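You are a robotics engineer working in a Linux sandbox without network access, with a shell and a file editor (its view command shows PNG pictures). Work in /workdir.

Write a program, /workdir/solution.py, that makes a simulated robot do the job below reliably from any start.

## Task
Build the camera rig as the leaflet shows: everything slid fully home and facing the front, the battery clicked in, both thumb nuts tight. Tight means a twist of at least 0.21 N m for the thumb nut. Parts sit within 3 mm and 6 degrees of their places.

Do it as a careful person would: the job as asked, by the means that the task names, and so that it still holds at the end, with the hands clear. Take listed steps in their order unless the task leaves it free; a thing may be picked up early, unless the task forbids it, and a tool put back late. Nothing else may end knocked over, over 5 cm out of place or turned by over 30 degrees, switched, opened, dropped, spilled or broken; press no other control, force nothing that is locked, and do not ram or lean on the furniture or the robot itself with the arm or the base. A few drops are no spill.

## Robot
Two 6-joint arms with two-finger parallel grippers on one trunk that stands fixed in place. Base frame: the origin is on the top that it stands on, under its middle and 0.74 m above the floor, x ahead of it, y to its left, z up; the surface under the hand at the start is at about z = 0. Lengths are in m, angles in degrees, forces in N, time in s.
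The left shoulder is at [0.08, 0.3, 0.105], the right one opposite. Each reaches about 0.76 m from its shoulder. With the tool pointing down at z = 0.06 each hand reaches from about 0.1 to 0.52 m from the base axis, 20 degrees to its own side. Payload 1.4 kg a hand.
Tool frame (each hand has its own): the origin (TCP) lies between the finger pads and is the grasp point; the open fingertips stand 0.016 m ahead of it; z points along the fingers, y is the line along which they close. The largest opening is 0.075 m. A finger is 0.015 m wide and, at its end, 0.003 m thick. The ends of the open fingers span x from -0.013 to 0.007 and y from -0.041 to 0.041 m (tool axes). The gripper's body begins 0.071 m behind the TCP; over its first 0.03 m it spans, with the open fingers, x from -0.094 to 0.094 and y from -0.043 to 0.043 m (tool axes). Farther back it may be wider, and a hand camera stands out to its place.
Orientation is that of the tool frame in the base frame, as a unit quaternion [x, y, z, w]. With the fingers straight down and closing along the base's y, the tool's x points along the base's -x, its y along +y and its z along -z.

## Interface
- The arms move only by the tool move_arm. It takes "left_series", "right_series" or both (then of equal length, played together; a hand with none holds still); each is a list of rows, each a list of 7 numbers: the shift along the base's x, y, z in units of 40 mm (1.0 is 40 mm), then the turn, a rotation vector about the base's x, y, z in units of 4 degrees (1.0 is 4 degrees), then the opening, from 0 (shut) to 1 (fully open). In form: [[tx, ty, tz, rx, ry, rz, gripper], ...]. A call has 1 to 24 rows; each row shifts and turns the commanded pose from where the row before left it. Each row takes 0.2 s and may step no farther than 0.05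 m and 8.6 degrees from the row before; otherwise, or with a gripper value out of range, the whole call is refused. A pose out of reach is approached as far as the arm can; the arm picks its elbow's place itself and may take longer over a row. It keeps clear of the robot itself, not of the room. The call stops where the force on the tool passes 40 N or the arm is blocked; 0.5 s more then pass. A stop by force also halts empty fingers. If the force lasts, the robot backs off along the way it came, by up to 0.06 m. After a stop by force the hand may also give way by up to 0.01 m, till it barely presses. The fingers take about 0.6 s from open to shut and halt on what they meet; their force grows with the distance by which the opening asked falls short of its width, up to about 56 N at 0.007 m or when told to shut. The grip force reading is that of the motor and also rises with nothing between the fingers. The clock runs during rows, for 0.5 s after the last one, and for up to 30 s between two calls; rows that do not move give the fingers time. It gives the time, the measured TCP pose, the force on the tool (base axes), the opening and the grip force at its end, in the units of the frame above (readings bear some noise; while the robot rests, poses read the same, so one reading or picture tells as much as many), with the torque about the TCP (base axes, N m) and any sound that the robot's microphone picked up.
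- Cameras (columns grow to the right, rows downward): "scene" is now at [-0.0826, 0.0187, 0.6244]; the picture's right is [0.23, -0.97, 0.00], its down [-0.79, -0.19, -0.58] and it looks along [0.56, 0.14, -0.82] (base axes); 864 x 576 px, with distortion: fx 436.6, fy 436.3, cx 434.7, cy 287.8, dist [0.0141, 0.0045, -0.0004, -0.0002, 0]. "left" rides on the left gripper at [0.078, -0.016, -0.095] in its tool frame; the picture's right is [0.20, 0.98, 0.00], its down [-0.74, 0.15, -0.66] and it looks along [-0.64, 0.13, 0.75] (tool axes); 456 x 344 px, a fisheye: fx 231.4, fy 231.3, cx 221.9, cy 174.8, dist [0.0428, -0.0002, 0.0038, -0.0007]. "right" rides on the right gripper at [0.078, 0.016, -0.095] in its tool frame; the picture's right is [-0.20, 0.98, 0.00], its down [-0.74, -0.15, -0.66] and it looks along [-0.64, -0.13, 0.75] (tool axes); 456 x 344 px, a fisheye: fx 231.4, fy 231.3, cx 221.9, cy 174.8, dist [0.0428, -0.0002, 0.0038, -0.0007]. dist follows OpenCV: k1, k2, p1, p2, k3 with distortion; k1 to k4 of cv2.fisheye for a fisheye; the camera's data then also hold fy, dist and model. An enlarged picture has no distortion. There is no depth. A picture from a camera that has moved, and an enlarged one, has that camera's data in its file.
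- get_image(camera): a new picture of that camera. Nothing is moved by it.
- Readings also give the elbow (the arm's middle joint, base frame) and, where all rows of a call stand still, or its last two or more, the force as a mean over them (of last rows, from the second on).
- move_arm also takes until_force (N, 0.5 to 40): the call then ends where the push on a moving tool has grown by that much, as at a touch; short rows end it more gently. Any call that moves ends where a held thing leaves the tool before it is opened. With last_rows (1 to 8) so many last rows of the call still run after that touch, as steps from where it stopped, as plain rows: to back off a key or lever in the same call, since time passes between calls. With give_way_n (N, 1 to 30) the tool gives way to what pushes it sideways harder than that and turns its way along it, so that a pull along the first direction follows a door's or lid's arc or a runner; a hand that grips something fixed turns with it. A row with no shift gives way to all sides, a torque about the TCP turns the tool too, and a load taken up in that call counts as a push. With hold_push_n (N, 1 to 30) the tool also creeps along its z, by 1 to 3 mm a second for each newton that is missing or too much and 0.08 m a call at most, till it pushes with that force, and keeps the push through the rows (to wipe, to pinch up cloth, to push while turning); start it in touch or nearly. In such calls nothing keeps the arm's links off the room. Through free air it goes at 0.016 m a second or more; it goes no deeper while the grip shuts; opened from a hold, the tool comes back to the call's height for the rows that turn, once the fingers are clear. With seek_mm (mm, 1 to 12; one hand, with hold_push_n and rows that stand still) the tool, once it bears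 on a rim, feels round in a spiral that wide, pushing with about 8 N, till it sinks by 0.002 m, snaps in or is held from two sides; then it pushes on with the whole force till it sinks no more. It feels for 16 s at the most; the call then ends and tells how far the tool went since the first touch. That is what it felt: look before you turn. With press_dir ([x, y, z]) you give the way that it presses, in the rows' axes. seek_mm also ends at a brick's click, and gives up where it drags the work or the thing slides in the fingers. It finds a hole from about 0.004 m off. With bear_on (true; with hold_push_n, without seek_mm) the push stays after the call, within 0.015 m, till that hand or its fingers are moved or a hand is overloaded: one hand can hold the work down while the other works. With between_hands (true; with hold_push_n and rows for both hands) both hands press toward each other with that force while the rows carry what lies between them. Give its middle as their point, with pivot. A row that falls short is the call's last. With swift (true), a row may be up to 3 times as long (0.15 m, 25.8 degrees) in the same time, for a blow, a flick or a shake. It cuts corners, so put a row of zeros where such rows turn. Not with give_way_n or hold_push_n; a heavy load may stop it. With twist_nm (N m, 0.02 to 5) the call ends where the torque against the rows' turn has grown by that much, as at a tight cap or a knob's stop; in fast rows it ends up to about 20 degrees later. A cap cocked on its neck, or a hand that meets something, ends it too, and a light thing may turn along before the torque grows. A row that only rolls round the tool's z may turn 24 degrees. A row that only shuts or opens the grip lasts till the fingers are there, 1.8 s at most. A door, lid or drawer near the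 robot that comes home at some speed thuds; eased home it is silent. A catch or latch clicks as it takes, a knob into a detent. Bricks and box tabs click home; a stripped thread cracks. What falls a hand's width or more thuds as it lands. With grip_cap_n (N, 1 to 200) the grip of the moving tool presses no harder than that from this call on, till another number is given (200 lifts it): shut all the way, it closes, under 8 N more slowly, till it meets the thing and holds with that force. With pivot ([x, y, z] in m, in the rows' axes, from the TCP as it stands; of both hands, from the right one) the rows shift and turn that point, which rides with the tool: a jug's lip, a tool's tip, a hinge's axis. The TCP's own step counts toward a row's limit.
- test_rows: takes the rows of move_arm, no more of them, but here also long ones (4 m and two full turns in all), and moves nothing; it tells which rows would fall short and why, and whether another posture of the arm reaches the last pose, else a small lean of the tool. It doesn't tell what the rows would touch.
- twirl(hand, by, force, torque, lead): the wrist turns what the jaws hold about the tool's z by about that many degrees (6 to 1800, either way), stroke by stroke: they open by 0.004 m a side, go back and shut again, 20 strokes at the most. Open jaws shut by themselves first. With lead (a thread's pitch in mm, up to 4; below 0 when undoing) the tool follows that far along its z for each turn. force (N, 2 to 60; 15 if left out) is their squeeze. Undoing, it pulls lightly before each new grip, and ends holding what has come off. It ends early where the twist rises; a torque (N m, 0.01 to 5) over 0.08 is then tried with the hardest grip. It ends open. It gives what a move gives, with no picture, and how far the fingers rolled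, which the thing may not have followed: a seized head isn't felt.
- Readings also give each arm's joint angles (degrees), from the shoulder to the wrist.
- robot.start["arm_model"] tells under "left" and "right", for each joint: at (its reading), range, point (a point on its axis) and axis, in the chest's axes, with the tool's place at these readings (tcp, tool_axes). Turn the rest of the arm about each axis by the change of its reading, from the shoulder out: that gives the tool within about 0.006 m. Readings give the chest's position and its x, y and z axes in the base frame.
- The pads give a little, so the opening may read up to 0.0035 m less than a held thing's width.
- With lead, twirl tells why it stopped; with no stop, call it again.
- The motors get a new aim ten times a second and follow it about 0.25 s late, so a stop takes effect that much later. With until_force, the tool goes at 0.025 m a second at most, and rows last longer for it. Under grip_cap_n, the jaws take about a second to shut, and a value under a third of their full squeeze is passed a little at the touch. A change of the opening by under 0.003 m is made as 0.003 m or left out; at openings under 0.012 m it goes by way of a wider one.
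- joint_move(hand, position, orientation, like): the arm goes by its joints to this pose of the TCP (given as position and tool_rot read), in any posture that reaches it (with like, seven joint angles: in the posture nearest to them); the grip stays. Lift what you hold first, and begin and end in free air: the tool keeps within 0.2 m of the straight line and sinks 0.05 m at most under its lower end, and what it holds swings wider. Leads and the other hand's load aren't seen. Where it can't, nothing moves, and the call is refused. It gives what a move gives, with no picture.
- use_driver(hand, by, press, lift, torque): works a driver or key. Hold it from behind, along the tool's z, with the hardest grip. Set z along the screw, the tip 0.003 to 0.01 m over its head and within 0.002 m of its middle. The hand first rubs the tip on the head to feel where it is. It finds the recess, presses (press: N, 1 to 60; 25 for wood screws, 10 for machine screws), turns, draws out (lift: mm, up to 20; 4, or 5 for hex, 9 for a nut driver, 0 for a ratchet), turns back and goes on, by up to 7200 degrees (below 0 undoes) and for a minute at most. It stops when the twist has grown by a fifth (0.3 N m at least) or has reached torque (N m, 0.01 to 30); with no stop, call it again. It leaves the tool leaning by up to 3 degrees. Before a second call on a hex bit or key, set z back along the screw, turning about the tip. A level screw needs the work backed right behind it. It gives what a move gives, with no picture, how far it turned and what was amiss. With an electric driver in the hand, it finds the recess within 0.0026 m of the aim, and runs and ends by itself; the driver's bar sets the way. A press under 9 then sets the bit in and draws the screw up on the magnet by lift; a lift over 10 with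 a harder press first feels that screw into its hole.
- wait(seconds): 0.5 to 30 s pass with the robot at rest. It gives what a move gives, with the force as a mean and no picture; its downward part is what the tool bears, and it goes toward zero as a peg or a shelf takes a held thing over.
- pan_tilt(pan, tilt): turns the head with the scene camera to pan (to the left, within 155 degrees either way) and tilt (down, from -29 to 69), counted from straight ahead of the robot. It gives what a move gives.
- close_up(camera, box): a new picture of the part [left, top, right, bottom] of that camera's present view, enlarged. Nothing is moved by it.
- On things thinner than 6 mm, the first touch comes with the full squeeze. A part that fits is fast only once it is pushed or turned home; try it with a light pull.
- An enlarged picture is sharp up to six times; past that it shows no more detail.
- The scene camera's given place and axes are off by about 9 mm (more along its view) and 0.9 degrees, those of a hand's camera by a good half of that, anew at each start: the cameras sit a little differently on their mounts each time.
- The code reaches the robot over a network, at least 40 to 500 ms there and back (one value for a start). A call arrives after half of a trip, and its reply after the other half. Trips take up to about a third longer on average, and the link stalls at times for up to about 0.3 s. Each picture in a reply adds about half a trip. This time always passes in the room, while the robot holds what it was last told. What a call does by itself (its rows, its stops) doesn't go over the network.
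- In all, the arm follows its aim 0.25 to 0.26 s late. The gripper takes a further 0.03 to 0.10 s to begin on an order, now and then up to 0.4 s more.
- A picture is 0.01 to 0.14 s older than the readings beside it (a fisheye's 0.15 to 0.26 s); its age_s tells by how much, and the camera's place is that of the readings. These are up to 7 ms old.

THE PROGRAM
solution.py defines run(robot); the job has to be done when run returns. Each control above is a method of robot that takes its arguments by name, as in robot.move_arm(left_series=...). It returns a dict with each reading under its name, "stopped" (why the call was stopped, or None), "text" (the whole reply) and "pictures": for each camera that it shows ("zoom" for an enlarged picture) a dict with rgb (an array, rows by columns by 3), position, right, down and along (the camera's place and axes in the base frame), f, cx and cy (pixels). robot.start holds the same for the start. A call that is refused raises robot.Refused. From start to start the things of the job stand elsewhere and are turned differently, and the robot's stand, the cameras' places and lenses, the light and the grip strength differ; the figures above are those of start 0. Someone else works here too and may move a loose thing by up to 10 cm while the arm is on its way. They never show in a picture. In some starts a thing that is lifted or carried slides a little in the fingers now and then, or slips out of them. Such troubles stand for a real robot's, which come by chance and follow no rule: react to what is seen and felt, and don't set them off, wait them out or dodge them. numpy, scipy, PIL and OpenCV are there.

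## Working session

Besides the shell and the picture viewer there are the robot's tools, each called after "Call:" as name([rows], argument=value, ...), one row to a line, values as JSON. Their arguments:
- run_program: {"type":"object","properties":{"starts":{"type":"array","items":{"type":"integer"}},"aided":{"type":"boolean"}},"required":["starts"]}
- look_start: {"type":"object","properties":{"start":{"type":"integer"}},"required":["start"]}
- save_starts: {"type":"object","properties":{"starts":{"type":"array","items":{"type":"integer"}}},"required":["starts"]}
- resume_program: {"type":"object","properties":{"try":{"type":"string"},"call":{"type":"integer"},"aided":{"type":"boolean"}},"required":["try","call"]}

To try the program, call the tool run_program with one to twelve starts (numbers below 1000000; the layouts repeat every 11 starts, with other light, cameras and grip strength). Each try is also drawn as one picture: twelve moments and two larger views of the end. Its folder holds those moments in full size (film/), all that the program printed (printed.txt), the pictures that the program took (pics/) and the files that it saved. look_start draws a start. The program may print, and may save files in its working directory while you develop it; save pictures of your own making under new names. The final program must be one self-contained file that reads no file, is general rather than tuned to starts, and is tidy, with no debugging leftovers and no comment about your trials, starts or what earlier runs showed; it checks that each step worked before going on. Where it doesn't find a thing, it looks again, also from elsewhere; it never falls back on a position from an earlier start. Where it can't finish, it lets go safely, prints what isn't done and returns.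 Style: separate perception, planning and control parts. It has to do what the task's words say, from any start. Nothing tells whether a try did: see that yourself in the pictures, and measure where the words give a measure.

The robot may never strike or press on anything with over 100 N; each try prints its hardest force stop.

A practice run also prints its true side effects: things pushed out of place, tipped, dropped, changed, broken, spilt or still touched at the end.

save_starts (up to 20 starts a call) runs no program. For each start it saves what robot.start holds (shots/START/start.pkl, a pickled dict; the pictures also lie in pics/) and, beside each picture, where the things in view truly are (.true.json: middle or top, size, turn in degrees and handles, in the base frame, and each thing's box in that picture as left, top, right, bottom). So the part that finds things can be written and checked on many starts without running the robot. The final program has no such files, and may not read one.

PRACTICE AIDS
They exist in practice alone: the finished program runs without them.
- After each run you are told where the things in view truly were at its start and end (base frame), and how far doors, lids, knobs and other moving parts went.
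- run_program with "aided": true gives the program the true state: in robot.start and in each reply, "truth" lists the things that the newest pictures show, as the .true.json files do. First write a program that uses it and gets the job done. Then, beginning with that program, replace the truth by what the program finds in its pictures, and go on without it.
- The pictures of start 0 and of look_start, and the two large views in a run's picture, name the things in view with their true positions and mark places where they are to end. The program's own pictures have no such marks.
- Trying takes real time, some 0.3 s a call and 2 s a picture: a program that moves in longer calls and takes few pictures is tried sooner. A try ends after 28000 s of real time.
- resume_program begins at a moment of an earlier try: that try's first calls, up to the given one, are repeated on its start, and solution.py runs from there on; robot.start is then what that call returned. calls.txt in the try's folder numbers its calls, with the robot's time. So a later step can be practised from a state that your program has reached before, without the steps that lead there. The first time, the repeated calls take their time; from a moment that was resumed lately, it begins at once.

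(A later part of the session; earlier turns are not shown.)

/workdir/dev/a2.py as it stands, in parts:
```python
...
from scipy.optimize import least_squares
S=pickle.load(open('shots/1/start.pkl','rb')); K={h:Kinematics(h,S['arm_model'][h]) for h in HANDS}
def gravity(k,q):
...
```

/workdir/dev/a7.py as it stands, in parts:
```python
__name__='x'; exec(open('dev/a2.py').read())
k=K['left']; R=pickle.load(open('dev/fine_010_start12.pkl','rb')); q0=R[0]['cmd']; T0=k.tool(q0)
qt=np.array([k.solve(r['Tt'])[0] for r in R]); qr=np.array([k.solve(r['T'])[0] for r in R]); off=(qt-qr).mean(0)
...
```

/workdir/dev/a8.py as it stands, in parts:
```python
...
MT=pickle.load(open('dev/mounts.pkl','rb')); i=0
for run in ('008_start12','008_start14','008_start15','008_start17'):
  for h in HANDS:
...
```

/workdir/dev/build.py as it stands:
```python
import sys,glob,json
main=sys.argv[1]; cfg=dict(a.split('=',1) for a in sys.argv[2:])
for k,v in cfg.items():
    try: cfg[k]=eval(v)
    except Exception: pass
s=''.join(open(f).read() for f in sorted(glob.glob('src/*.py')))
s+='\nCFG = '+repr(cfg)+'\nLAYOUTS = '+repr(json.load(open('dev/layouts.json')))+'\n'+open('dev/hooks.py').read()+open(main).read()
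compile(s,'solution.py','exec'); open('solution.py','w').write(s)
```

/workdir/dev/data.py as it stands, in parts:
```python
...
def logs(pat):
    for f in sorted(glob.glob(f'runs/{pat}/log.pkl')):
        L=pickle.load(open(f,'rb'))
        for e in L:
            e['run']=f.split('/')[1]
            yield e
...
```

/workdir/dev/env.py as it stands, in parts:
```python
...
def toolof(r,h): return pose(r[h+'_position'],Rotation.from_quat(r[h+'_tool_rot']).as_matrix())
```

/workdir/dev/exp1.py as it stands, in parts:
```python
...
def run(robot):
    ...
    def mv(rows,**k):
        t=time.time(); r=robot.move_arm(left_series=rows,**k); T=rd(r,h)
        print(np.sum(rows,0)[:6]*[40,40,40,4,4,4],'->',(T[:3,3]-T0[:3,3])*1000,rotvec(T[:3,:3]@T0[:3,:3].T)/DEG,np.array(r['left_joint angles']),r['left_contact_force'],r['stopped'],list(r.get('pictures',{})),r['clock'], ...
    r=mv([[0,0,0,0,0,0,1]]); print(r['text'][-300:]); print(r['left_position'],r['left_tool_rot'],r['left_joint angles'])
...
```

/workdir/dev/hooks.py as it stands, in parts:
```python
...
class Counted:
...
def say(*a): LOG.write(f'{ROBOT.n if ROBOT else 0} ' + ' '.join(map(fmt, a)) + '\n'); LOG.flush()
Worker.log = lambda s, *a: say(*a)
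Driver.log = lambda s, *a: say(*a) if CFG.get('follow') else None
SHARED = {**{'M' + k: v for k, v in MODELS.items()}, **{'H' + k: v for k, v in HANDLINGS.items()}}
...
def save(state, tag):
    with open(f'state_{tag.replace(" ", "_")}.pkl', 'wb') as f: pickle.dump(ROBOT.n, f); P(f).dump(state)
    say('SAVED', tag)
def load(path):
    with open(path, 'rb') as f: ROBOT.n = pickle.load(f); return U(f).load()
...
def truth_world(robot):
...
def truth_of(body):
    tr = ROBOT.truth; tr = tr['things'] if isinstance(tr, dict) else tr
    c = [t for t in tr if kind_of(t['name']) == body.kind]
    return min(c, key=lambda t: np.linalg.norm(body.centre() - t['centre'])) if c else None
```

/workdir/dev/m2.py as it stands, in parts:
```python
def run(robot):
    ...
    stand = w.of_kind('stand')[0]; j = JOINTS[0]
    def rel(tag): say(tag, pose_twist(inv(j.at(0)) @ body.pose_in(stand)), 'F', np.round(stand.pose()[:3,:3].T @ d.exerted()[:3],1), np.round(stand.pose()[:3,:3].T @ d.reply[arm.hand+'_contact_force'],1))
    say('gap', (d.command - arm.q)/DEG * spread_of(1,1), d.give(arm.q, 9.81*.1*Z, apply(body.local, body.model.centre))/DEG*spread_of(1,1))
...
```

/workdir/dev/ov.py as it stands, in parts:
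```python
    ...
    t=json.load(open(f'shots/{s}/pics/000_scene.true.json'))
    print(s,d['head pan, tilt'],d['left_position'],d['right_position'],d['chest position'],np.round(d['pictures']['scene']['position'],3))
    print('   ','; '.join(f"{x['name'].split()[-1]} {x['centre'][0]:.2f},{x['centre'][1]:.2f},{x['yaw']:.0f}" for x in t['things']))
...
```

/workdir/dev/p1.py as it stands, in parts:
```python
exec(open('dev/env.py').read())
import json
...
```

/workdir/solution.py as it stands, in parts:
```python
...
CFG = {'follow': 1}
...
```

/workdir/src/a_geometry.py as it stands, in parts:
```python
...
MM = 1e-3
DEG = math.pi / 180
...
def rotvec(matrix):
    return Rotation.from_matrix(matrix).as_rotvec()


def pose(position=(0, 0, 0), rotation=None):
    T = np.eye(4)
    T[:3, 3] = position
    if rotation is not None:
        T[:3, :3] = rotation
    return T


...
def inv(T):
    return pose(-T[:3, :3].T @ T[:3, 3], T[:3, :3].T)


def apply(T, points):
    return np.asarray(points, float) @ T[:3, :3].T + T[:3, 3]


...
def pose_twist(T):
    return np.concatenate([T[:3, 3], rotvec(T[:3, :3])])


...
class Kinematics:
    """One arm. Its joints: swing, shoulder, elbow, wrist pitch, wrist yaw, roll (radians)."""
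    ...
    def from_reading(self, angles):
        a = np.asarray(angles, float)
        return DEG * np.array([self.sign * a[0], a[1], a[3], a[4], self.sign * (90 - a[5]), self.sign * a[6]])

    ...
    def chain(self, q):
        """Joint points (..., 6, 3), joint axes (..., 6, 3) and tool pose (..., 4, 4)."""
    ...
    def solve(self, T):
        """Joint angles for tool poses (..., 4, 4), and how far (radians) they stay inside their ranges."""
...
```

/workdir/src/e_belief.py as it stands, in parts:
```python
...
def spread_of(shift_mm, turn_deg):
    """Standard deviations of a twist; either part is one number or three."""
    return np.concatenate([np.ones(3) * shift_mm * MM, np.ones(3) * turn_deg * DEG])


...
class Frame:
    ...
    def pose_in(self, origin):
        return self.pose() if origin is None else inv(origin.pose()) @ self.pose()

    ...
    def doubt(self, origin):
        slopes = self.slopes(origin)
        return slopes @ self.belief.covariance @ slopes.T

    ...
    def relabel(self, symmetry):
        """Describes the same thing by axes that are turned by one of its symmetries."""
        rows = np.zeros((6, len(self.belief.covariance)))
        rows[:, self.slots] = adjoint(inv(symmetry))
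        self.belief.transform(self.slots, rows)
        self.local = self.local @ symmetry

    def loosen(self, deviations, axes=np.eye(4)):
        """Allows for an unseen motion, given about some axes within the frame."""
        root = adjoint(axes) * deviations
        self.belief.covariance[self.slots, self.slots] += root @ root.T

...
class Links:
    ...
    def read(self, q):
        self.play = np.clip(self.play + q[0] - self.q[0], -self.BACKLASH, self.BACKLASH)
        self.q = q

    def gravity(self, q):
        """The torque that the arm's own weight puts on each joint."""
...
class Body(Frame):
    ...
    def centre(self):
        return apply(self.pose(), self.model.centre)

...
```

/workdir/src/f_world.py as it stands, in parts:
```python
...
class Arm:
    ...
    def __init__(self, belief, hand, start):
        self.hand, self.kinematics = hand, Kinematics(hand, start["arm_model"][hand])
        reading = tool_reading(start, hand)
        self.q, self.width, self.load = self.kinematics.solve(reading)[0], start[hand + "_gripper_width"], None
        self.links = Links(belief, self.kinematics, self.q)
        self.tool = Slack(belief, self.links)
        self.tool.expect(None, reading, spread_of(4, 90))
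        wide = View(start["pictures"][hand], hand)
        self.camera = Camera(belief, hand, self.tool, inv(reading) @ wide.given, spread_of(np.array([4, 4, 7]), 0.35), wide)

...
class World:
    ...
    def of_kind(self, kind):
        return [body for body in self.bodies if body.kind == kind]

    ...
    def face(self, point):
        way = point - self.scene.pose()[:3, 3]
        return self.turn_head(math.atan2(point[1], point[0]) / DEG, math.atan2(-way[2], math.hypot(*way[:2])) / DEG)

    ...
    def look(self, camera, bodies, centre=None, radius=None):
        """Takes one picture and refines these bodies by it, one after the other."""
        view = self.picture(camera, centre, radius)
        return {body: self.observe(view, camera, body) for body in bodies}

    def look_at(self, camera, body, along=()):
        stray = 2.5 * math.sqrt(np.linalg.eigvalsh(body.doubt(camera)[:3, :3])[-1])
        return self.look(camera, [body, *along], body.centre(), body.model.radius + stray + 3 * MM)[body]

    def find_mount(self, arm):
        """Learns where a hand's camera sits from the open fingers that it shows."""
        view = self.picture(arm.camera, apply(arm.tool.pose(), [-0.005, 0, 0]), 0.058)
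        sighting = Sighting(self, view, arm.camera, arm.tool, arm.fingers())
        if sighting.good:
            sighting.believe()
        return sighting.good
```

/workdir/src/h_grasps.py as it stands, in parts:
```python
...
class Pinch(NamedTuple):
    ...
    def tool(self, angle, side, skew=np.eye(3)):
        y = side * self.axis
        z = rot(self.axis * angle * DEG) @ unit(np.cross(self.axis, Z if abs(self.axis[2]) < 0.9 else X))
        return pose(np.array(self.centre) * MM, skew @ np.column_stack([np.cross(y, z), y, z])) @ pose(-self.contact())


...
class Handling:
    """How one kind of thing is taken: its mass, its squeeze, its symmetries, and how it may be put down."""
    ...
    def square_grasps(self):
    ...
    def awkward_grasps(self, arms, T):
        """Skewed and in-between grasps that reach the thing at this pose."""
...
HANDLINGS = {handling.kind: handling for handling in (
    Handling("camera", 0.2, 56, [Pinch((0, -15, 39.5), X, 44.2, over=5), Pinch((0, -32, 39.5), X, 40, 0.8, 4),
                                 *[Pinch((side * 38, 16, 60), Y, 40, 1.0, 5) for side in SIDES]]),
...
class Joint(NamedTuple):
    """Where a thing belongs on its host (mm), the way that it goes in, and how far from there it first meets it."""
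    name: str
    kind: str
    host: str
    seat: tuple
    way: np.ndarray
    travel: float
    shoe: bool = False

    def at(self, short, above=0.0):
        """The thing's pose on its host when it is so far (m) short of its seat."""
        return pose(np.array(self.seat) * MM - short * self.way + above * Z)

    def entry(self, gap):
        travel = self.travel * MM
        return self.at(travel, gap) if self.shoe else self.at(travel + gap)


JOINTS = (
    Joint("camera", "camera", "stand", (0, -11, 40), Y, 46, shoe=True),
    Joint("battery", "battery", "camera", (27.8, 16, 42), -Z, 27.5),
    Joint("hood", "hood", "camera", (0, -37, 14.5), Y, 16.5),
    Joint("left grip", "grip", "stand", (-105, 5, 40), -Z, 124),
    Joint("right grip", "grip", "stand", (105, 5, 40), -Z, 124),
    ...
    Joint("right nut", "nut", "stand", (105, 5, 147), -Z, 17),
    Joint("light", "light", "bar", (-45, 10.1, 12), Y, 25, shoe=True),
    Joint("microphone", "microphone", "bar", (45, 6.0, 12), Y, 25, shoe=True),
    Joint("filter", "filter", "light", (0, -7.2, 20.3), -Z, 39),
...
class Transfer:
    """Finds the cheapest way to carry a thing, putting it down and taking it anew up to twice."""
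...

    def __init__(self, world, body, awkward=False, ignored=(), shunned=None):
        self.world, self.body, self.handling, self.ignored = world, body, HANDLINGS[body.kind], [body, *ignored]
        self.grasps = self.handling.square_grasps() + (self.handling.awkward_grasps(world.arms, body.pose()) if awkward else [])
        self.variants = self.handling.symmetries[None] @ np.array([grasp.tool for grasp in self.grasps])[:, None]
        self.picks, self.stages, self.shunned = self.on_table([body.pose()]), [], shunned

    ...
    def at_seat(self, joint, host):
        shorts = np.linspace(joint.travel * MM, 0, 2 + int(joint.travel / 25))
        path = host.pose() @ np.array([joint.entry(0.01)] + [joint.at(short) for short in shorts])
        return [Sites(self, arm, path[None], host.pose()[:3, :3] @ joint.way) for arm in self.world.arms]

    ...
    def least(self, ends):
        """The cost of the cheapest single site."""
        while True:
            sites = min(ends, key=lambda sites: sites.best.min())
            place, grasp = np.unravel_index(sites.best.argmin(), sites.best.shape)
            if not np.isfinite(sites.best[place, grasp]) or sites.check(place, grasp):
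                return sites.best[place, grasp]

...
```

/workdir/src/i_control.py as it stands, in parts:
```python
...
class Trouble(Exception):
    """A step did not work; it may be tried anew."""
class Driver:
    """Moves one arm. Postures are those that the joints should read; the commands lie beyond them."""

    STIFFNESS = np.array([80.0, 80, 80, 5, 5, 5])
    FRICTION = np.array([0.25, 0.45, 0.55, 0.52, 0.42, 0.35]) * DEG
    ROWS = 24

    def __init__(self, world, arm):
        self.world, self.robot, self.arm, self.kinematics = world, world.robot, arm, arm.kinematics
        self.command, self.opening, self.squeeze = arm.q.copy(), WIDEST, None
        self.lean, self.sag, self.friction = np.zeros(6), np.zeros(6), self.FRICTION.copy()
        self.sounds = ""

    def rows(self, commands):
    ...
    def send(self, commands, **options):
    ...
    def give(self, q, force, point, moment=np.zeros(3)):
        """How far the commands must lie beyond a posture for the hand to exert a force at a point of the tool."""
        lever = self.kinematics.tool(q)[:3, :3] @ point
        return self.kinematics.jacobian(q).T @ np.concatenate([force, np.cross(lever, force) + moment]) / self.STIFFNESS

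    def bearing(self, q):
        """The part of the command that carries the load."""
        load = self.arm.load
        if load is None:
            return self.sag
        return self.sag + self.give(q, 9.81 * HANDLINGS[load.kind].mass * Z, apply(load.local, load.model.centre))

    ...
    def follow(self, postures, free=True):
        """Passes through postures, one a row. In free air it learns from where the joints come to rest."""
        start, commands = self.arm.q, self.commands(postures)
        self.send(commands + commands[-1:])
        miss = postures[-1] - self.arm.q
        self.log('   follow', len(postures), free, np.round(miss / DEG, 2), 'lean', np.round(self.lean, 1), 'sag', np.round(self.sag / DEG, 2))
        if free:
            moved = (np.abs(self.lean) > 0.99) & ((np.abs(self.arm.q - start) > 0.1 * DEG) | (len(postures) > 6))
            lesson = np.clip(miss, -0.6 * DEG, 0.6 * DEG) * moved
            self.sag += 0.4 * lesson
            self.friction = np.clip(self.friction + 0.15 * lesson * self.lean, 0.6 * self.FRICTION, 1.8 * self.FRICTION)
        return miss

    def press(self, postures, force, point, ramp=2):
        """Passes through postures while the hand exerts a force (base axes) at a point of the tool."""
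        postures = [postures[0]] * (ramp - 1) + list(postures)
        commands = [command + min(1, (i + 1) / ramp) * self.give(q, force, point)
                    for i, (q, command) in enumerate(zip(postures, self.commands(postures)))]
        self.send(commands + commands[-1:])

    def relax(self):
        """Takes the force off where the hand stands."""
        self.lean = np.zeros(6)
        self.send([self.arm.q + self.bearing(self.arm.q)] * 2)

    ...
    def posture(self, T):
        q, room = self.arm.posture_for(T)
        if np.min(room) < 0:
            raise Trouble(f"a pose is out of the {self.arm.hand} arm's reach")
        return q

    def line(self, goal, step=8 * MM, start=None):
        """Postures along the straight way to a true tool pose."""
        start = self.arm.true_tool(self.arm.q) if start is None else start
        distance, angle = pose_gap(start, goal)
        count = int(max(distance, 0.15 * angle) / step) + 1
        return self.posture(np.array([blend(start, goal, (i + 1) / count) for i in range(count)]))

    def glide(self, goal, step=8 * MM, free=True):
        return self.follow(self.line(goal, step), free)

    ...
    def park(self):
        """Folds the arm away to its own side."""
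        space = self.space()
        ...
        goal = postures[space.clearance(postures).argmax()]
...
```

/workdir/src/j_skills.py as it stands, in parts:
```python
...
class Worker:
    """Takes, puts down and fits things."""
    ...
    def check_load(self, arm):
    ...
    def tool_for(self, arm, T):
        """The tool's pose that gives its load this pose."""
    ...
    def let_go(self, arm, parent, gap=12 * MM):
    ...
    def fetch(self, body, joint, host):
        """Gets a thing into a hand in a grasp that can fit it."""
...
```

```bash
cd /workdir; python3 - <<'E'
s=open('src/i_control.py').read()
s=s.replace('''        self.log('   follow', len(postures), free, np.round(miss / DEG, 2), 'lean', np.round(self.lean, 1), 'sag', np.round(self.sag / DEG, 2))
''','''        self.log(start, postures, free)
''')
s=s.replace("self.sag += 0.4 * lesson","self.sag += np.array([0.4, 0.4, 0.4, 0.7, 0.7, 0.7]) * lesson")
s=s.replace('''    def press(self''','''    def trim(self, point, target, way, tolerance, tries=5):
        """Brings a point of the tool onto the line through a target, with the two joints that do it most finely."""
        across = np.eye(3) - np.outer(way, way)
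        for _ in range(tries):
            T = self.arm.tool.pose()
            miss = across @ (target - apply(T, point))
            if np.linalg.norm(miss) < tolerance:
                return True
            jacobian = self.kinematics.jacobian(self.arm.q)
            moves = jacobian[:3] + np.cross(jacobian[3:].T, T[:3, :3] @ point).T
            options = []
            for pair in map(list, itertools.combinations(range(5), 2)):
                step = np.zeros(6)
                step[pair] = np.linalg.lstsq(across @ moves[:, pair], miss, rcond=None)[0]
                step *= np.linalg.norm(across @ moves, axis=0) * np.abs(step) > 0.4 * tolerance
                scatter = np.linalg.norm(across @ moves * self.SCATTER * (step != 0))
                options.append((math.hypot(scatter, np.linalg.norm(across @ moves @ step - miss), 0.3 * way @ moves @ step,
                                           0.03 * np.linalg.norm(jacobian[3:] @ step)), step))
            step = min(options, key=lambda option: option[0])[1]
            self.lean = np.where(step != 0, np.sign(step), self.lean)
            command = np.where(step != 0, self.arm.q + step + self.lean * self.friction + self.bearing(self.arm.q), self.command)
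            start = self.arm.q
            self.send([command] * 2)
            self.sag += (step != 0) * np.clip(start + step - self.arm.q, -0.5 * DEG, 0.5 * DEG) * [0.4, 0.4, 0.4, 0.8, 0.8, 0]
            self.say('     trim', np.round(miss / MM, 1).tolist(), np.round(step / DEG, 2).tolist(), np.round((self.arm.q - start) / DEG, 2).tolist())
        return False

    def press(self''',1)
s=s.replace("    ROWS = 24","    SCATTER = np.array([0.12, 0.15, 0.15, 0.07, 0.07, 0.07]) * DEG\n    ROWS = 24")
open('src/i_control.py','w').write(s)
s=open('dev/hooks.py').read()
s=s.replace("Driver.log = lambda s, *a: say(*a) if CFG.get('follow') else None","""Driver.say = lambda s, *a: say(*a)
def _follow(s, start, postures, free):
    L = s.arm.load
    with open('follow.pkl', 'ab') as f: pickle.dump(dict(hand=s.arm.hand, start=start, postures=np.array(postures), free=free, q=s.arm.q, command=s.command, lean=s.lean.copy(), sag=s.sag.copy(), load=L and L.kind, unit=None if L is None else s.give(s.arm.q, 9.81 * Z, apply(L.local, L.model.centre)), g=s.arm.links.gravity(s.arm.q)), f)
Driver.log = _follow""")
open('dev/hooks.py','w').write(s)
s=open('src/h_grasps.py').read()
s=s.replace('Handling("camera", 0.2,','Handling("camera", 0.23,')
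open('src/h_grasps.py','w').write(s)
E
cat >> src/j_skills.py <<'E'

    def family(self, body):
        """A thing and all that it is fitted on, from the stand up."""
        return ([] if body.parent is None else self.family(body.parent)) + [body]

    def study(self, arm, host, centre, radius):
        """Looks at the load and its host, with the hand's camera and from the head."""
        bodies = self.family(host) + [arm.load]
        return [self.world.look(camera, bodies, centre, radius) for camera in (arm.camera, self.world.scene)]

    def insert(self, leg, joint, host):
        world, arm, body = self.world, leg.arm, leg.body
        driver = self.drivers[arm]
        symmetry = self.seat_symmetry(leg, joint, host)

        def aim(T):
            return self.tool_for(arm, host.pose() @ T @ symmetry)

        def error():
            return pose_twist(inv(joint.at(0)) @ body.pose_in(host) @ inv(symmetry))

        def rel(tag):
            self.log(tag, error(), 'F', np.round(host.pose()[:3, :3].T @ driver.reply[arm.hand + '_contact_force'], 1))

        tip = np.array(joint.tip) * MM
        point = lambda: apply(body.local @ inv(symmetry), tip)
        driver.travel(driver.posture(aim(joint.entry(0.012))))
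        self.check_load(arm)
        world.look(arm.camera, self.family(host) + [body])
        self.study(arm, host, apply(host.pose() @ joint.entry(0.006), tip), 0.06)
        driver.glide(aim(joint.entry(0.004)))
        self.study(arm, host, apply(host.pose() @ joint.entry(0.002), tip), 0.04)
        rel('hover')
        self.log('doubt', np.sqrt(np.diag(body.doubt(host))))
        way, travel = host.pose()[:3, :3] @ joint.way, joint.travel * MM
        if joint.shoe:
            driver.glide(aim(joint.entry(-MM)), 2 * MM, free=False)
            rel('down')
            driver.press(driver.line(aim(joint.entry(0))), -1.5 * Z, point())
            rel('pressed')
            driver.press(driver.line(aim(joint.at(-0.002)), 3 * MM), -1.0 * Z + 1.0 * way, point(), 1)
            rel('slid')
        else:
            for attempt in range(6):
                driver.trim(point(), apply(host.pose() @ joint.at(0), tip), way, 0.4 * MM)
                rel('trimmed')
                driver.glide(aim(joint.at(travel - 0.005)), 3 * MM, free=False)
                rel('peck')
                if -error()[:3] @ joint.way < travel - 0.002:
                    break
                self.study(arm, host, apply(host.pose() @ joint.entry(0.002), tip), 0.04)
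                rel('looked')
                driver.glide(aim(joint.entry(0.004)))
            else:
                raise Trouble("not in")
            driver.glide(aim(joint.at(-0.002)), 5 * MM, free=False)
            rel('in')
        for force in (2, 4, 6):
            if -error()[:3] @ joint.way < 0.5 * MM:
                break
            driver.press([arm.q], force * way, point())
            rel(f'push {force}')
            driver.relax()
            rel('relaxed')
        self.let_go(arm, host)
        body.relabel(inv(symmetry))
        symmetry = np.eye(4)
        body.loosen(spread_of(1.5, 1.5), pose(body.model.centre))
        for camera in (arm.camera, world.scene):
            world.look(camera, self.family(body), body.centre(), body.model.radius + 0.03)
        rel('free')
        body.fitted = True

    def seat_symmetry(self, leg, joint, host):
        transfer = Transfer(self.world, leg.body, [leg.grasp._replace(tool=inv(leg.body.local))])
        sites = transfer.at_seat(joint, host)[self.world.arms.index(leg.arm)]
        if not np.isfinite(transfer.least([sites])):
            raise Trouble(f"the {leg.body.kind} cannot be fitted as it is held")
        return sites.symmetry(0, 0)
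E
python3 - <<'E'
s=open('src/h_grasps.py').read()
s=s.replace('''    def __init__(self, world, body, awkward=False, ignored=(), shunned=None):''','''    def __init__(self, world, body, grasps=None, awkward=False, ignored=(), shunned=None):''')
s=s.replace('''        self.grasps = self.handling.square_grasps() + (self.handling.awkward_grasps(world.arms, body.pose()) if awkward else [])
''','''        self.grasps = grasps or self.handling.square_grasps()
        if awkward:
            self.grasps = self.grasps + self.handling.awkward_grasps(world.arms, body.pose())
''')
s=s.replace("    travel: float\n","    travel: float\n    tip: tuple\n")
s=s.replace('Y, 46, shoe','Y, 46, (0, 16, 0), shoe').replace('-Z, 27.5)','-Z, 27.5, (0, 0, 0))').replace('Y, 16.5)','Y, 16.5, (0, 14.5, 25))')
s=s.replace('-Z, 124)','-Z, 124, (0, 0, 0))').replace('-Z, 29)','-Z, 29, (0, 11, 0))').replace('-Z, 17)','-Z, 17, (0, 0, 0))')
s=s.replace('(-45, 10.1, 12), Y, 25,','(-45, 10.1, 12), Y, 25, (0, 1.7, 0),').replace('(45, 6.0, 12), Y, 25,','(45, 6.0, 12), Y, 25, (0, 5.8, 0),')
s=s.replace('-Z, 39)','-Z, 39, (0, 0, 0))').replace('Y, 40))','Y, 40, (0, 26, 15.5)))')
open('src/h_grasps.py','w').write(s)
E
cat > dev/m3.py <<'E'
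def run(robot):
    global ROBOT
    ROBOT = Counted(robot)
    if 'state' in CFG:
        k = load('/workdir/runs/' + CFG['state']); w = k.world
    else:
        w = truth_world(ROBOT); k = Worker(w)
        for a in w.arms: w.find_mount(a)
        for d in k.drivers.values(): d.park()
        stand = w.of_kind('stand')[0]; w.face(stand.centre())
        for b in [stand] + [b for b in w.bodies if b.kind in ('camera', 'bar', 'light', 'holder', 'battery')]: w.look_at(w.scene, b)
        k.done = []; save(k, 'start')
    for j in JOINTS:
        if j.name in k.done or j.name in CFG.get('skip', ()): continue
        say('=====', j.name)
        host = w.of_kind(j.host)[0]
        body = min((b for b in w.of_kind(j.kind) if not b.fitted), key=lambda b: np.linalg.norm(b.centre() - apply(host.pose(), np.array(j.seat) * MM)))
        try:
            k.insert(k.fetch(body, j, host), j, host)
        except Trouble as e:
            say('TROUBLE', e); print(j.name, e); return
        say('truth', truth_of(body), truth_of(w.of_kind('stand')[0]))
        k.done.append(j.name); save(k, j.name)
        if j.name == CFG.get('until'): break
E
python3 dev/build.py dev/m3.py "until=hood"
```

```text
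(no output)
```

Call:
run_program(starts=[3,9], aided=true)

```text
start 3: the program ran to its end; ended at 200 s after 118 calls; force stops 0; side effects: none; picture: runs/013_start3/film.png
truly, at the start (base frame, m): rig stand middle [0.455, 0.049, 0.082], turned -136.0 degrees; compact camera middle [0.61, 0.232, 0.035], turned -101.0 degrees; lens hood middle [0.729, 0.278, 0.025], turned -5.0 degrees; wooden grip middle [0.819, 0.283, 0.048], turned 62.0 degrees; wooden grip middle [0.272, -0.206, 0.048], turned 15.0 degrees; top bar middle [0.356, 0.287, 0.009], turned 74.0 degrees; camera light middle [0.177, -0.149, 0.03], turned 114.0 degrees; colour filter middle [0.231, -0.03, 0.034], turned -109.0 degrees; shotgun microphone middle [0.232, 0.108, 0.024], turned 37.0 degrees; foam windshield middle [0.135, -0.009, 0.015], turned 165.0 degrees; camera battery middle [0.483, 0.233, 0.022], turned -111.0 degrees; thumb nut middle [0.429, 0.18, 0.008], turned -147.0 degrees; thumb nut middle [0.296, 0.044, 0.008], turned 104.0 degrees; filter holder middle [0.231, -0.03, 0.011], turned -109.0 degrees; rig leaflet middle [0.611, -0.116, 0.273], turned -135.0 degrees
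truly, at the end (base frame, m): rig stand middle [0.455, 0.049, 0.082], turned -136.0 degrees; compact camera middle [0.447, 0.058, 0.075], turned -136.0 degrees; lens hood middle [0.422, 0.084, 0.079], turned -136.0 degrees; wooden grip middle [0.819, 0.283, 0.048], turned 62.0 degrees; wooden grip middle [0.272, -0.206, 0.048], turned 15.0 degrees; top bar middle [0.356, 0.287, 0.009], turned 74.0 degrees; camera light middle [0.177, -0.149, 0.03], turned 114.0 degrees; colour filter middle [0.231, -0.03, 0.034], turned -109.0 degrees; shotgun microphone middle [0.232, 0.108, 0.024], turned 37.0 degrees; foam windshield middle [0.135, -0.009, 0.015], turned 165.0 degrees; camera battery middle [0.439, 0.026, 0.114], turned -137.0 degrees; thumb nut middle [0.429, 0.18, 0.008], turned -147.0 degrees; thumb nut middle [0.296, 0.044, 0.008], turned 104.0 degrees; filter holder middle [0.231, -0.03, 0.011], turned -109.0 degrees; rig leaflet middle [0.611, -0.116, 0.273], turned -135.0 degrees

start 9: the program ran to its end; ended at 206 s after 125 calls; force stops 0; side effects: none; picture: runs/013_start9/film.png
truly, at the start (base frame, m): rig stand middle [0.397, 0.092, 0.082], turned -133.0 degrees; compact camera middle [0.572, 0.258, 0.035], turned -150.0 degrees; lens hood middle [0.717, 0.306, 0.025], turned -55.0 degrees; wooden grip middle [0.711, 0.232, 0.048], turned 6.0 degrees; wooden grip middle [0.217, -0.159, 0.048], turned 76.0 degrees; top bar middle [0.298, 0.388, 0.009], turned -136.0 degrees; camera light middle [0.116, -0.125, 0.03], turned -169.0 degrees; colour filter middle [0.216, -0.034, 0.034], turned -131.0 degrees; shotgun microphone middle [0.021, -0.186, 0.024], turned 134.0 degrees; foam windshield middle [0.208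, 0.216, 0.015], turned -60.0 degrees; camera battery middle [0.351, 0.227, 0.022], turned -129.0 degrees; thumb nut middle [0.389, 0.302, 0.008], turned -10.0 degrees; thumb nut middle [0.246, 0.135, 0.008], turned -4.0 degrees; filter holder middle [0.216, -0.034, 0.011], turned -131.0 degrees; rig leaflet middle [0.575, -0.08, 0.273], turned -135.0 degrees
truly, at the end (base frame, m): rig stand middle [0.397, 0.092, 0.082], turned -133.0 degrees; compact camera middle [0.389, 0.101, 0.075], turned -133.0 degrees; lens hood middle [0.363, 0.125, 0.079], turned -133.0 degrees; wooden grip middle [0.1, 0.123, 0.048], turned -14.0 degrees; wooden grip middle [0.217, -0.159, 0.048], turned 76.0 degrees; top bar middle [0.298, 0.388, 0.009], turned -136.0 degrees; camera light middle [0.116, -0.125, 0.03], turned -169.0 degrees; colour filter middle [0.216, -0.034, 0.034], turned -131.0 degrees; shotgun microphone middle [0.021, -0.186, 0.024], turned 134.0 degrees; foam windshield middle [0.208, 0.216, 0.015], turned -60.0 degrees; camera battery middle [0.382, 0.068, 0.114], turned -134.0 degrees; thumb nut middle [0.389, 0.302, 0.008], turned -10.0 degrees; thumb nut middle [0.246, 0.135, 0.008], turned -4.0 degrees; filter holder middle [0.216, -0.034, 0.011], turned -131.0 degrees; rig leaflet middle [0.575, -0.08, 0.273], turned -135.0 degrees
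```

```bash
cd /workdir; for r in runs/013*; do echo $r; grep -v "  see" $r/log.txt | cut -c1-200; grep BAD $r/log.txt; done
```

```text
runs/013_start3
14 SAVED start
14 ===== camera
14 leg camera [('l', (0, -15, 39.5), False, 39, 0.3), ('l', (0, -15, 39.5), False, 40, 0.8)]
20 at grasp [-0.3 0.4 -0.1 0.2 0.2 0.0]
21 width 0.0428 44.2 57.6
23 in hand 1.077 [0.3 0.1 -0.4 -0.6 -0.3 -0.0] [0.4 0.6 0.5 0.4 0.3 0.4]
26 in hand 1.157 [-0.1 -0.1 0.1 0.1 0.1 0.1] [0.3 0.6 0.4 0.3 0.3 0.3]
32 hover [0.9 -47.0 1.0 -0.2 0.2 0.2] F [ 0.9 -0.4 -3.2]
32 doubt [0.3 0.3 0.3 0.2 0.2 0.2]
33 down [0.2 -45.1 0.2 0.3 -0.0 -0.3] F [ 0.9 -0.3 -0.8]
34 pressed [-0.8 -45.8 -0.2 0.1 0.1 0.0] F [ 0.7 -1.5 -2. ]
35 slid [-0.5 0.1 0.5 0.1 -0.1 0.2] F [ 1.  -6.3 -3. ]
39 free [-0.8 -0.1 0.6 -0.2 0.3 0.2] F [-1.4  4.9  1.3]
39 truth {'name': 'compact camera', 'centre': [0.447, 0.058, 0.075], 'size': [0.1, 0.078, 0.07], 'yaw': -136.0, 'tilt': 0, 'foot_top_z': [0.04, 0.11]} {'name': 'rig stand', 'centre': [0.455, 0.049, 0.
39 SAVED camera
39 ===== battery
39 leg battery [('l', (0, 0, 37.5), False, 30, 0.2), ('l', (0, 0, 37.5), False, 29, 1.0)]
45 at grasp [-0.1 0.5 0.2 -0.0 -0.1 -0.1]
46 width 0.033 34 38
48 in hand 1.065 [0.6 -1.6 -0.2 -1.5 -0.5 0.4] [0.4 0.7 0.5 0.7 0.6 0.7]
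50 in hand 1.071 [0.0 0.2 0.3 -0.3 0.0 0.0] [0.4 0.6 0.5 0.6 0.5 0.6]
56 hover [-0.3 0.5 31.3 0.1 0.0 0.1] F [-0.8  0.9  1.5]
56 doubt [0.3 0.3 0.3 0.3 0.3 0.4]
57      trim [-0.5, 0.2, -0.0] [-0.0, 0.0, 0.0, 0.11, 0.0, 0.0] [-0.03, 0.04, 0.17, 0.17, 0.01, 0.21]
58      trim [0.6, -0.7, 0.0] [0.0, 0.0, 0.0, -0.18, -0.06, 0.0] [-0.02, 0.04, -0.01, -0.09, -0.34, 0.01]
59      trim [1.0, 0.7, 0.0] [0.0, 0.0, 0.0, -0.09, 0.32, 0.0] [-0.03, 0.03, -0.02, -0.04, 0.49, -0.03]
59 trimmed [-0.3 -0.2 29.5 -0.3 0.2 -0.0] F [-0.  -0.9 -0.2]
60 peck [0.4 0.9 20.4 -0.3 -0.1 -0.2] F [-0.5  4.2  1.6]
61 in [0.1 1.2 10.7 1.4 0.3 -0.2] F [-0.3 -0.9  2.3]
62 push 2 [-0.4 1.0 10.7 1.4 0.5 -0.1] F [-1.6  3.6  3.7]
63 relaxed [-0.5 1.2 10.9 1.4 0.5 -0.1] F [-0.4  1.8  1.8]
64 push 4 [-1.1 0.3 10.2 1.2 0.7 -0.1] F [ 0.7 -2.5  1. ]
65 relaxed [-0.5 1.0 10.9 1.4 0.5 -0.1] F [-0.6  0.1 -0.8]
66 push 6 [-0.8 -0.1 9.7 1.0 0.6 -0.3] F [ 0.7 -2.6  1.8]
67 relaxed [-0.3 1.0 10.6 1.2 0.4 -0.3] F [ 1.4 -5.3 -3.8]
71 free [-0.3 1.5 10.7 1.8 0.5 -0.9] F [ 0.1 -0.9 -1.9]
71 truth {'name': 'camera battery', 'centre': [0.439, 0.026, 0.114], 'size': [0.034, 0.016, 0.043], 'yaw': -137.0, 'tilt': 1, 'foot_top_z': [0.093, 0.136]} {'name': 'rig stand', 'centre': [0.455, 0.04
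71 SAVED battery
71 ===== hood
71 leg hood [('l', (-26, 0, 38), False, 50, 1.5), ('l', (-26, 0, 38), False, 50, 1.5), ('l', (0, 0, 25), False, 40, 0.3), ('l', (0, 0, 25), False, 40, 0.8)]
77 at grasp [-0.2 1.5 0.4 -0.1 -0.2 -0.2]
78 width 0.0292 30 38.4
80 in hand 1.098 [-1.2 -0.6 -0.5 -0.7 1.6 -0.1] [0.9 0.6 0.8 0.5 1.4 0.9]
83 in hand 1.094 [-0.4 -0.3 -0.3 -0.1 0.7 -0.5] [0.7 0.5 0.7 0.4 1.3 0.9]
86 put [1.1 0.9 -1.1 -0.2 -0.5 0.4]
89 leg hood [('l', (0, 0, 25), False, 40, 0.3), ('l', (0, 0, 25), False, 40, 0.8)]
96 at grasp [0.0 -0.9 0.6 -0.0 0.0 0.2]
97 width 0.0551 56 38.5
99 in hand 1.264 [0.1 -0.2 0.2 -0.3 -0.2 0.1] [0.3 0.5 0.5 0.5 0.4 0.5]
101 in hand 1.126 [-0.0 0.2 -0.1 0.1 0.0 0.1] [0.3 0.5 0.4 0.4 0.3 0.4]
107 hover [-0.1 -20.7 -2.0 -0.1 -0.0 -0.0] F [-1.2 -0.1 -1. ]
107 doubt [0.3 0.3 0.3 0.3 0.2 0.3]
108      trim [-0.1, -0.1, 2.0] [0.0, 0.0, -0.62, 0.89, 0.0, 0.0] [0.01, 0.03, -0.4, 0.51, -0.05, 0.13]
109      trim [-0.0, -0.0, 0.8] [0.0, 0.0, 0.0, -0.34, -0.16, 0.0] [-0.01, 0.14, -0.58, 0.06, -0.09, -0.04]
110      trim [-0.5, -0.4, -1.9] [0.0, 0.29, 0.0, 0.0, -0.19, 0.0] [-0.08, 0.05, 0.08, -0.0, 0.06, -0.09]
111      trim [-0.1, -0.1, -1.0] [0.0, 0.0, 0.0, 0.43, 0.17, 0.0] [-0.03, 0.37, -0.15, 0.44, 0.43, 0.1]
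112      trim [-0.6, -0.6, 1.8] [0.0, -0.24, 0.0, 0.0, -0.3, 0.0] [-0.0, -0.15, -0.01, 0.06, -0.61, -0.01]
112 trimmed [1.1 -19.5 -0.4 -0.4 -0.3 -0.4] F [-1.7  1.2 -1.2]
113 peck [-0.4 -12.0 -0.5 0.0 -0.2 0.0] F [ 1.7 -3.4 -0.7]
114 in [-0.0 -0.2 -0.6 -0.2 -0.1 0.2] F [ 0.7 -4.5 -1.2]
118 free [0.0 -0.7 -0.6 0.2 0.0 0.2] F [-0.9  2.1 -1.8]
118 truth {'name': 'lens hood', 'centre': [0.422, 0.084, 0.079], 'size': [0.056, 0.03, 0.05], 'yaw': -136.0, 'tilt': 0, 'foot_top_z': [0.054, 0.104]} {'name': 'rig stand', 'centre': [0.455, 0.049, 0.0
118 SAVED hood
runs/013_start9
14 SAVED start
14 ===== camera
14 leg camera [('l', (0, -15, 39.5), False, 50, 0.5), ('l', (0, -15, 39.5), False, 49, 0.5)]
20 at grasp [0.2 -0.2 -0.3 -0.2 0.1 0.2]
21 width 0.0432 44.2 53
23 in hand 1.185 [0.1 0.1 0.1 -0.4 -0.0 0.2] [0.4 0.7 0.5 0.4 0.3 0.4]
26 in hand 1.199 [-0.0 0.1 -0.0 -0.1 -0.0 0.1] [0.3 0.6 0.4 0.3 0.3 0.3]
32 hover [0.7 -46.6 1.0 -0.3 -0.2 0.1] F [-0.1  2.3 -2.6]
32 doubt [0.3 0.3 0.3 0.2 0.1 0.2]
33 down [-0.9 -45.0 0.3 0.2 0.1 0.3] F [-0.6 -0.1 -0.5]
34 pressed [-0.1 -45.6 -0.1 0.2 -0.0 0.1] F [-0.3  1.2 -2.5]
35 slid [-0.5 0.7 0.7 0.5 -0.1 -0.0] F [ 0.1 -9.  -0. ]
39 free [-0.7 -0.0 0.5 -0.0 0.3 0.1] F [1.  1.9 0.7]
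39 truth {'name': 'compact camera', 'centre': [0.389, 0.101, 0.075], 'size': [0.1, 0.078, 0.07], 'yaw': -133.0, 'tilt': 0, 'foot_top_z': [0.04, 0.11]} {'name': 'rig stand', 'centre': [0.397, 0.092, 0.
39 SAVED camera
39 ===== battery
39 leg battery [('l', (0, 0, 37.5), False, 20, 0.1), ('l', (0, 0, 37.5), False, 19, 0.6)]
45 at grasp [0.4 0.1 0.3 -0.1 0.1 -0.2]
46 width 0.0331 34 36.5
48 in hand 1.149 [0.2 -0.7 0.2 -1.9 -0.2 0.2] [0.4 0.7 0.6 0.7 0.6 0.7]
51 in hand 1.099 [0.1 0.0 0.1 -0.2 -0.0 0.1] [0.4 0.6 0.5 0.5 0.5 0.6]
57 hover [0.2 1.7 33.3 0.4 0.2 0.0] F [0.6 0.4 0.7]
57 doubt [0.3 0.3 0.4 0.3 0.3 0.4]
58      trim [-1.1, 1.3, 0.0] [0.0, 0.0, 0.0, 0.33, 0.13, 0.0] [0.01, 0.18, 0.46, 0.51, 0.33, -0.01]
59      trim [1.8, -2.2, -0.0] [0.0, 0.0, 0.0, -0.54, -0.21, 0.0] [-0.05, 0.13, -0.15, -0.99, -0.25, 0.1]
60      trim [-2.3, 1.6, 0.0] [0.0, 0.0, 0.0, 0.56, -0.0, 0.0] [0.05, 0.02, 0.14, 0.77, -0.11, 0.11]
61      trim [1.4, -0.7, -0.0] [0.0, 0.0, 0.0, -0.31, 0.07, 0.0] [-0.03, -0.11, 0.29, -0.39, 0.18, -0.11]
62      trim [0.5, -0.8, -0.0] [0.0, 0.0, 0.0, -0.17, -0.09, 0.0] [-0.02, 0.07, -0.13, -0.19, -0.05, -0.03]
62 trimmed [-0.2 0.6 28.5 -0.3 0.2 0.0] F [ 0.3 -1.6 -0.7]
63 peck [0.2 0.6 19.4 -0.3 -0.0 -0.0] F [-0.1  4.6  2.1]
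64 in [0.4 0.8 10.7 1.3 0.2 0.0] F [-0.5  1.9  5.7]
65 push 2 [0.2 0.6 10.9 1.5 0.3 0.0] F [-0.3  3.9  3.7]
66 relaxed [0.1 0.8 11.0 1.5 0.3 0.1] F [-0.3 -1.8 -1. ]
67 push 4 [-0.1 0.4 10.4 1.4 0.4 0.1] F [ 0.6 -3.1  1.4]
68 relaxed [0.2 0.8 10.8 1.5 0.3 0.0] F [-0.3 -0.7 -0.7]
69 push 6 [-0.0 0.2 10.2 1.4 0.3 0.2] F [-0.7 -1.2  4.7]
70 relaxed [0.2 0.8 10.7 1.4 0.3 0.0] F [ 0.5 -3.  -1. ]
74 free [-0.0 0.4 10.3 0.4 0.1 -0.1] F [ 1.1 -0.  -2.3]
74 truth {'name': 'camera battery', 'centre': [0.382, 0.068, 0.114], 'size': [0.034, 0.016, 0.043], 'yaw': -134.0, 'tilt': 1, 'foot_top_z': [0.092, 0.136]} {'name': 'rig stand', 'centre': [0.397, 0.09
74 SAVED battery
74 ===== hood
74 leg grip [('l', (0, 0, 48), False, 50, 0.5), ('l', (0, 0, 48), False, 50, 0.5)]
81 at grasp [-0.4 2.1 0.6 0.0 -0.1 -0.0]
82 width 0.0283 29 53
84 in hand 1.072 [0.1 0.4 0.2 0.7 -0.2 -0.0] [0.4 1.0 0.5 1.0 0.4 1.0]
88 in hand 0.8981 [-0.1 -0.0 0.0 0.0 0.0 -0.0] [0.3 0.8 0.4 0.8 0.3 1.0]
91 put [-2.0 -0.5 0.5 -0.1 0.4 -0.1]
94 leg hood [('l', (0, 0, 38), False, 60, 1.9), ('l', (0, 0, 38), False, 59, 0.7)]
102 at grasp [-0.8 -1.4 -1.2 0.3 -0.1 0.2]
103 width 0.0552 56 36.4
105 in hand 1.293 [0.1 1.7 0.3 0.6 -0.2 0.2] [0.3 0.6 0.4 0.5 0.4 0.5]
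109 in hand 1.215 [-0.0 0.1 0.0 0.1 -0.0 0.1] [0.3 0.5 0.4 0.4 0.3 0.4]
115 hover [-0.1 -19.9 -2.9 -0.2 -0.0 0.0] F [ 0.6 -3.1 -1.7]
115 doubt [0.3 0.3 0.3 0.2 0.2 0.3]
116      trim [-0.1, -0.1, 2.9] [0.0, -0.67, 0.0, 0.27, 0.0, 0.0] [0.02, -0.06, -0.2, 0.11, -0.03, 0.02]
117      trim [-0.2, -0.2, 1.4] [0.0, 0.0, 0.0, -0.39, -0.24, 0.0] [0.09, -0.31, -0.02, -0.34, -0.21, -0.2]
118      trim [0.0, 0.0, -1.8] [0.0, 0.0, 0.0, 0.49, 0.2, 0.0] [-0.08, -0.07, 0.05, 0.03, 0.16, 0.01]
119      trim [-0.3, -0.3, -1.6] [0.0, 0.0, 0.0, 0.48, 0.06, 0.0] [0.06, 0.02, -0.07, 0.6, 0.13, -0.02]
119 trimmed [-0.1 -19.6 -0.1 0.0 -0.0 0.2] F [0.6 0.3 0.1]
120 peck [0.2 -12.2 -0.6 -0.1 -0.1 -0.1] F [-0.6 -2.9 -1.7]
121 in [0.1 -0.2 0.2 -0.2 -0.3 0.1] F [ 1.6 -8.7  1.7]
125 free [0.1 -0.5 -0.8 0.2 -0.4 0.4] F [-0.5  3.1  1.4]
125 truth {'name': 'lens hood', 'centre': [0.363, 0.125, 0.079], 'size': [0.056, 0.03, 0.05], 'yaw': -133.0, 'tilt': 0, 'foot_top_z': [0.054, 0.104]} {'name': 'rig stand', 'centre': [0.397, 0.092, 0.0
125 SAVED hood
```

```bash
cd /workdir; cat > dev/q.py <<'E'
exec(open('dev/env.py').read())
from scipy.optimize import least_squares
S=pickle.load(open('shots/1/start.pkl','rb')); k=Kinematics('left',S['arm_model']['left'])
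for run in ('010_start12','008_start14'):
    R=[e['read'] for e in logs(run)]; D=[];E=[];F=[];G=[]
    for r in R:
        T=toolof(r,'left'); q=k.solve(T)[0]; qr=k.from_reading(r['left_joint angles']); D.append((q-qr)/DEG)
        E.append((k.chain(qr)[0][2]-r['left_elbow'])*1e3); F.append((k.tool(qr)[:3,3]-T[:3,3])*1e3); G.append(rotvec(k.tool(qr)[:3,:3]@T[:3,:3].T)/DEG)
    for n,a in (('q',D),('elbow',E),('tcp',F),('rot',G)): print(run,n,np.mean(a,0),np.std(a,0))
    print(np.array([r['right_position']+r['right_tool_rot']+r['right_elbow']+r['right_joint angles'] for r in R[1:7]]).tolist().__str__().replace('],',']\n'))
E
python3 dev/q.py | head -16; sed -i 's/for force in (2, 4, 6):/for force in joint.forces:/' src/j_skills.py; python3 - <<'E'
s=open('src/h_grasps.py').read()
s=s.replace("    shoe: bool = False\n","    shoe: bool = False\n    forces: tuple = (2, 4, 6)\n").replace("27.5, (0, 0, 0))","27.5, (0, 0, 0), forces=(9, 13, 17, 22, 28))")
open('src/h_grasps.py','w').write(s)
s=open('src/j_skills.py').read()
s=s.replace("way, 0.4 * MM)","way, 0.9 * MM, 3)")
open('src/j_skills.py','w').write(s)
E
python3 dev/build.py dev/m3.py "until=top bar" state=013_start9/state_camera.pkl
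```

```text
010_start12 q [ 0.01  0.    0.   -0.01 -0.02  0.01] [0.05 0.06 0.09 0.09 0.06 0.05]
010_start12 elbow [-0.06  0.1  -0.16] [0.31 0.25 0.36]
010_start12 tcp [-0.03 -0.02  0.01] [0.21 0.26 0.3 ]
010_start12 rot [ 0.01 -0.    0.01] [0.05 0.07 0.05]
[[0.3972, -0.2954, 0.1247, 0.001, 1.0, 0.004, -0.007, 0.1931, -0.2989, 0.344, 0.5, 25.4, 0.0, 73.6, 81.8, 89.6, 0.6]
 [0.3972, -0.2954, 0.1247, 0.001, 1.0, 0.004, -0.007, 0.1931, -0.2989, 0.344, 0.5, 25.4, 0.0, 73.6, 81.8, 89.6, 0.6]
 [0.3972, -0.2954, 0.1247, 0.001, 1.0, 0.004, -0.007, 0.1931, -0.2989, 0.344, 0.5, 25.4, 0.0, 73.6, 81.8, 89.6, 0.6]
 [0.3972, -0.2954, 0.1247, 0.001, 1.0, 0.004, -0.007, 0.1931, -0.2989, 0.344, 0.5, 25.4, 0.0, 73.6, 81.8, 89.6, 0.6]
 [0.3972, -0.2954, 0.1247, 0.001, 1.0, 0.004, -0.007, 0.1931, -0.2989, 0.344, 0.5, 25.4, 0.0, 73.6, 81.8, 89.6, 0.6]
 [0.3972, -0.2954, 0.1247, 0.001, 1.0, 0.004, -0.007, 0.1931, -0.2989, 0.344, 0.5, 25.4, 0.0, 73.6, 81.8, 89.6, 0.6]]
008_start14 q [-0.02 -0.01 -0.01  0.01  0.01 -0.01] [0.05 0.06 0.09 0.09 0.08 0.06]
008_start14 elbow [ 0.07  0.13 -0.01] [0.24 0.31 0.32]
008_start14 tcp [-0.02  0.03 -0.03] [0.23 0.21 0.28]
008_start14 rot [ 0.   -0.03  0.01] [0.05 0.06 0.07]
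[[0.226, -0.152, 0.1398, 0.144, 0.99, 0.001, 0.003, 0.0561, -0.303, 0.3679, 33.1, -5.4, 0.0, 106.3, 78.8, 90.1, 49.7]
 [0.2259, -0.152, 0.1398, 0.144, 0.99, 0.001, 0.002, 0.0561, -0.303, 0.3679, 33.1, -5.4, 0.0, 106.3, 78.8, 90.1, 49.7]
```

Call:
resume_program(try="013_start9", call=39, aided=true)

```text
start 9: the program ran to its end; ended at 341 s after 173 calls; force stops 0; side effects: none; picture: runs/014_start9/film.png
truly, at the start (base frame, m): rig stand middle [0.397, 0.092, 0.082], turned -133.0 degrees; compact camera middle [0.572, 0.258, 0.035], turned -150.0 degrees; lens hood middle [0.717, 0.306, 0.025], turned -55.0 degrees; wooden grip middle [0.711, 0.232, 0.048], turned 6.0 degrees; wooden grip middle [0.217, -0.159, 0.048], turned 76.0 degrees; top bar middle [0.298, 0.388, 0.009], turned -136.0 degrees; camera light middle [0.116, -0.125, 0.03], turned -169.0 degrees; colour filter middle [0.216, -0.034, 0.034], turned -131.0 degrees; shotgun microphone middle [0.021, -0.186, 0.024], turned 134.0 degrees; foam windshield middle [0.208, 0.216, 0.015], turned -60.0 degrees; camera battery middle [0.351, 0.227, 0.022], turned -129.0 degrees; thumb nut middle [0.389, 0.302, 0.008], turned -10.0 degrees; thumb nut middle [0.246, 0.135, 0.008], turned -4.0 degrees; filter holder middle [0.216, -0.034, 0.011], turned -131.0 degrees; rig leaflet middle [0.575, -0.08, 0.273], turned -135.0 degrees
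truly, at the end (base frame, m): rig stand middle [0.397, 0.092, 0.082], turned -133.0 degrees; compact camera middle [0.389, 0.101, 0.075], turned -134.0 degrees; lens hood middle [0.362, 0.126, 0.079], turned -134.0 degrees; wooden grip middle [0.472, 0.165, 0.088], turned 107.0 degrees; wooden grip middle [0.329, 0.012, 0.088], turned 137.0 degrees; top bar middle [0.394, 0.096, 0.144], turned -133.0 degrees; camera light middle [0.116, -0.125, 0.03], turned -169.0 degrees; colour filter middle [0.216, -0.034, 0.034], turned -131.0 degrees; shotgun microphone middle [0.021, -0.186, 0.024], turned 134.0 degrees; foam windshield middle [0.208, 0.216, 0.015], turned -60.0 degrees; camera battery middle [0.382, 0.069, 0.113], turned -134.0 degrees; thumb nut middle [0.389, 0.302, 0.008], turned -10.0 degrees; thumb nut middle [0.246, 0.135, 0.008], turned -4.0 degrees; filter holder middle [0.216, -0.034, 0.011], turned -131.0 degrees; rig leaflet middle [0.575, -0.08, 0.273], turned -135.0 degrees
```

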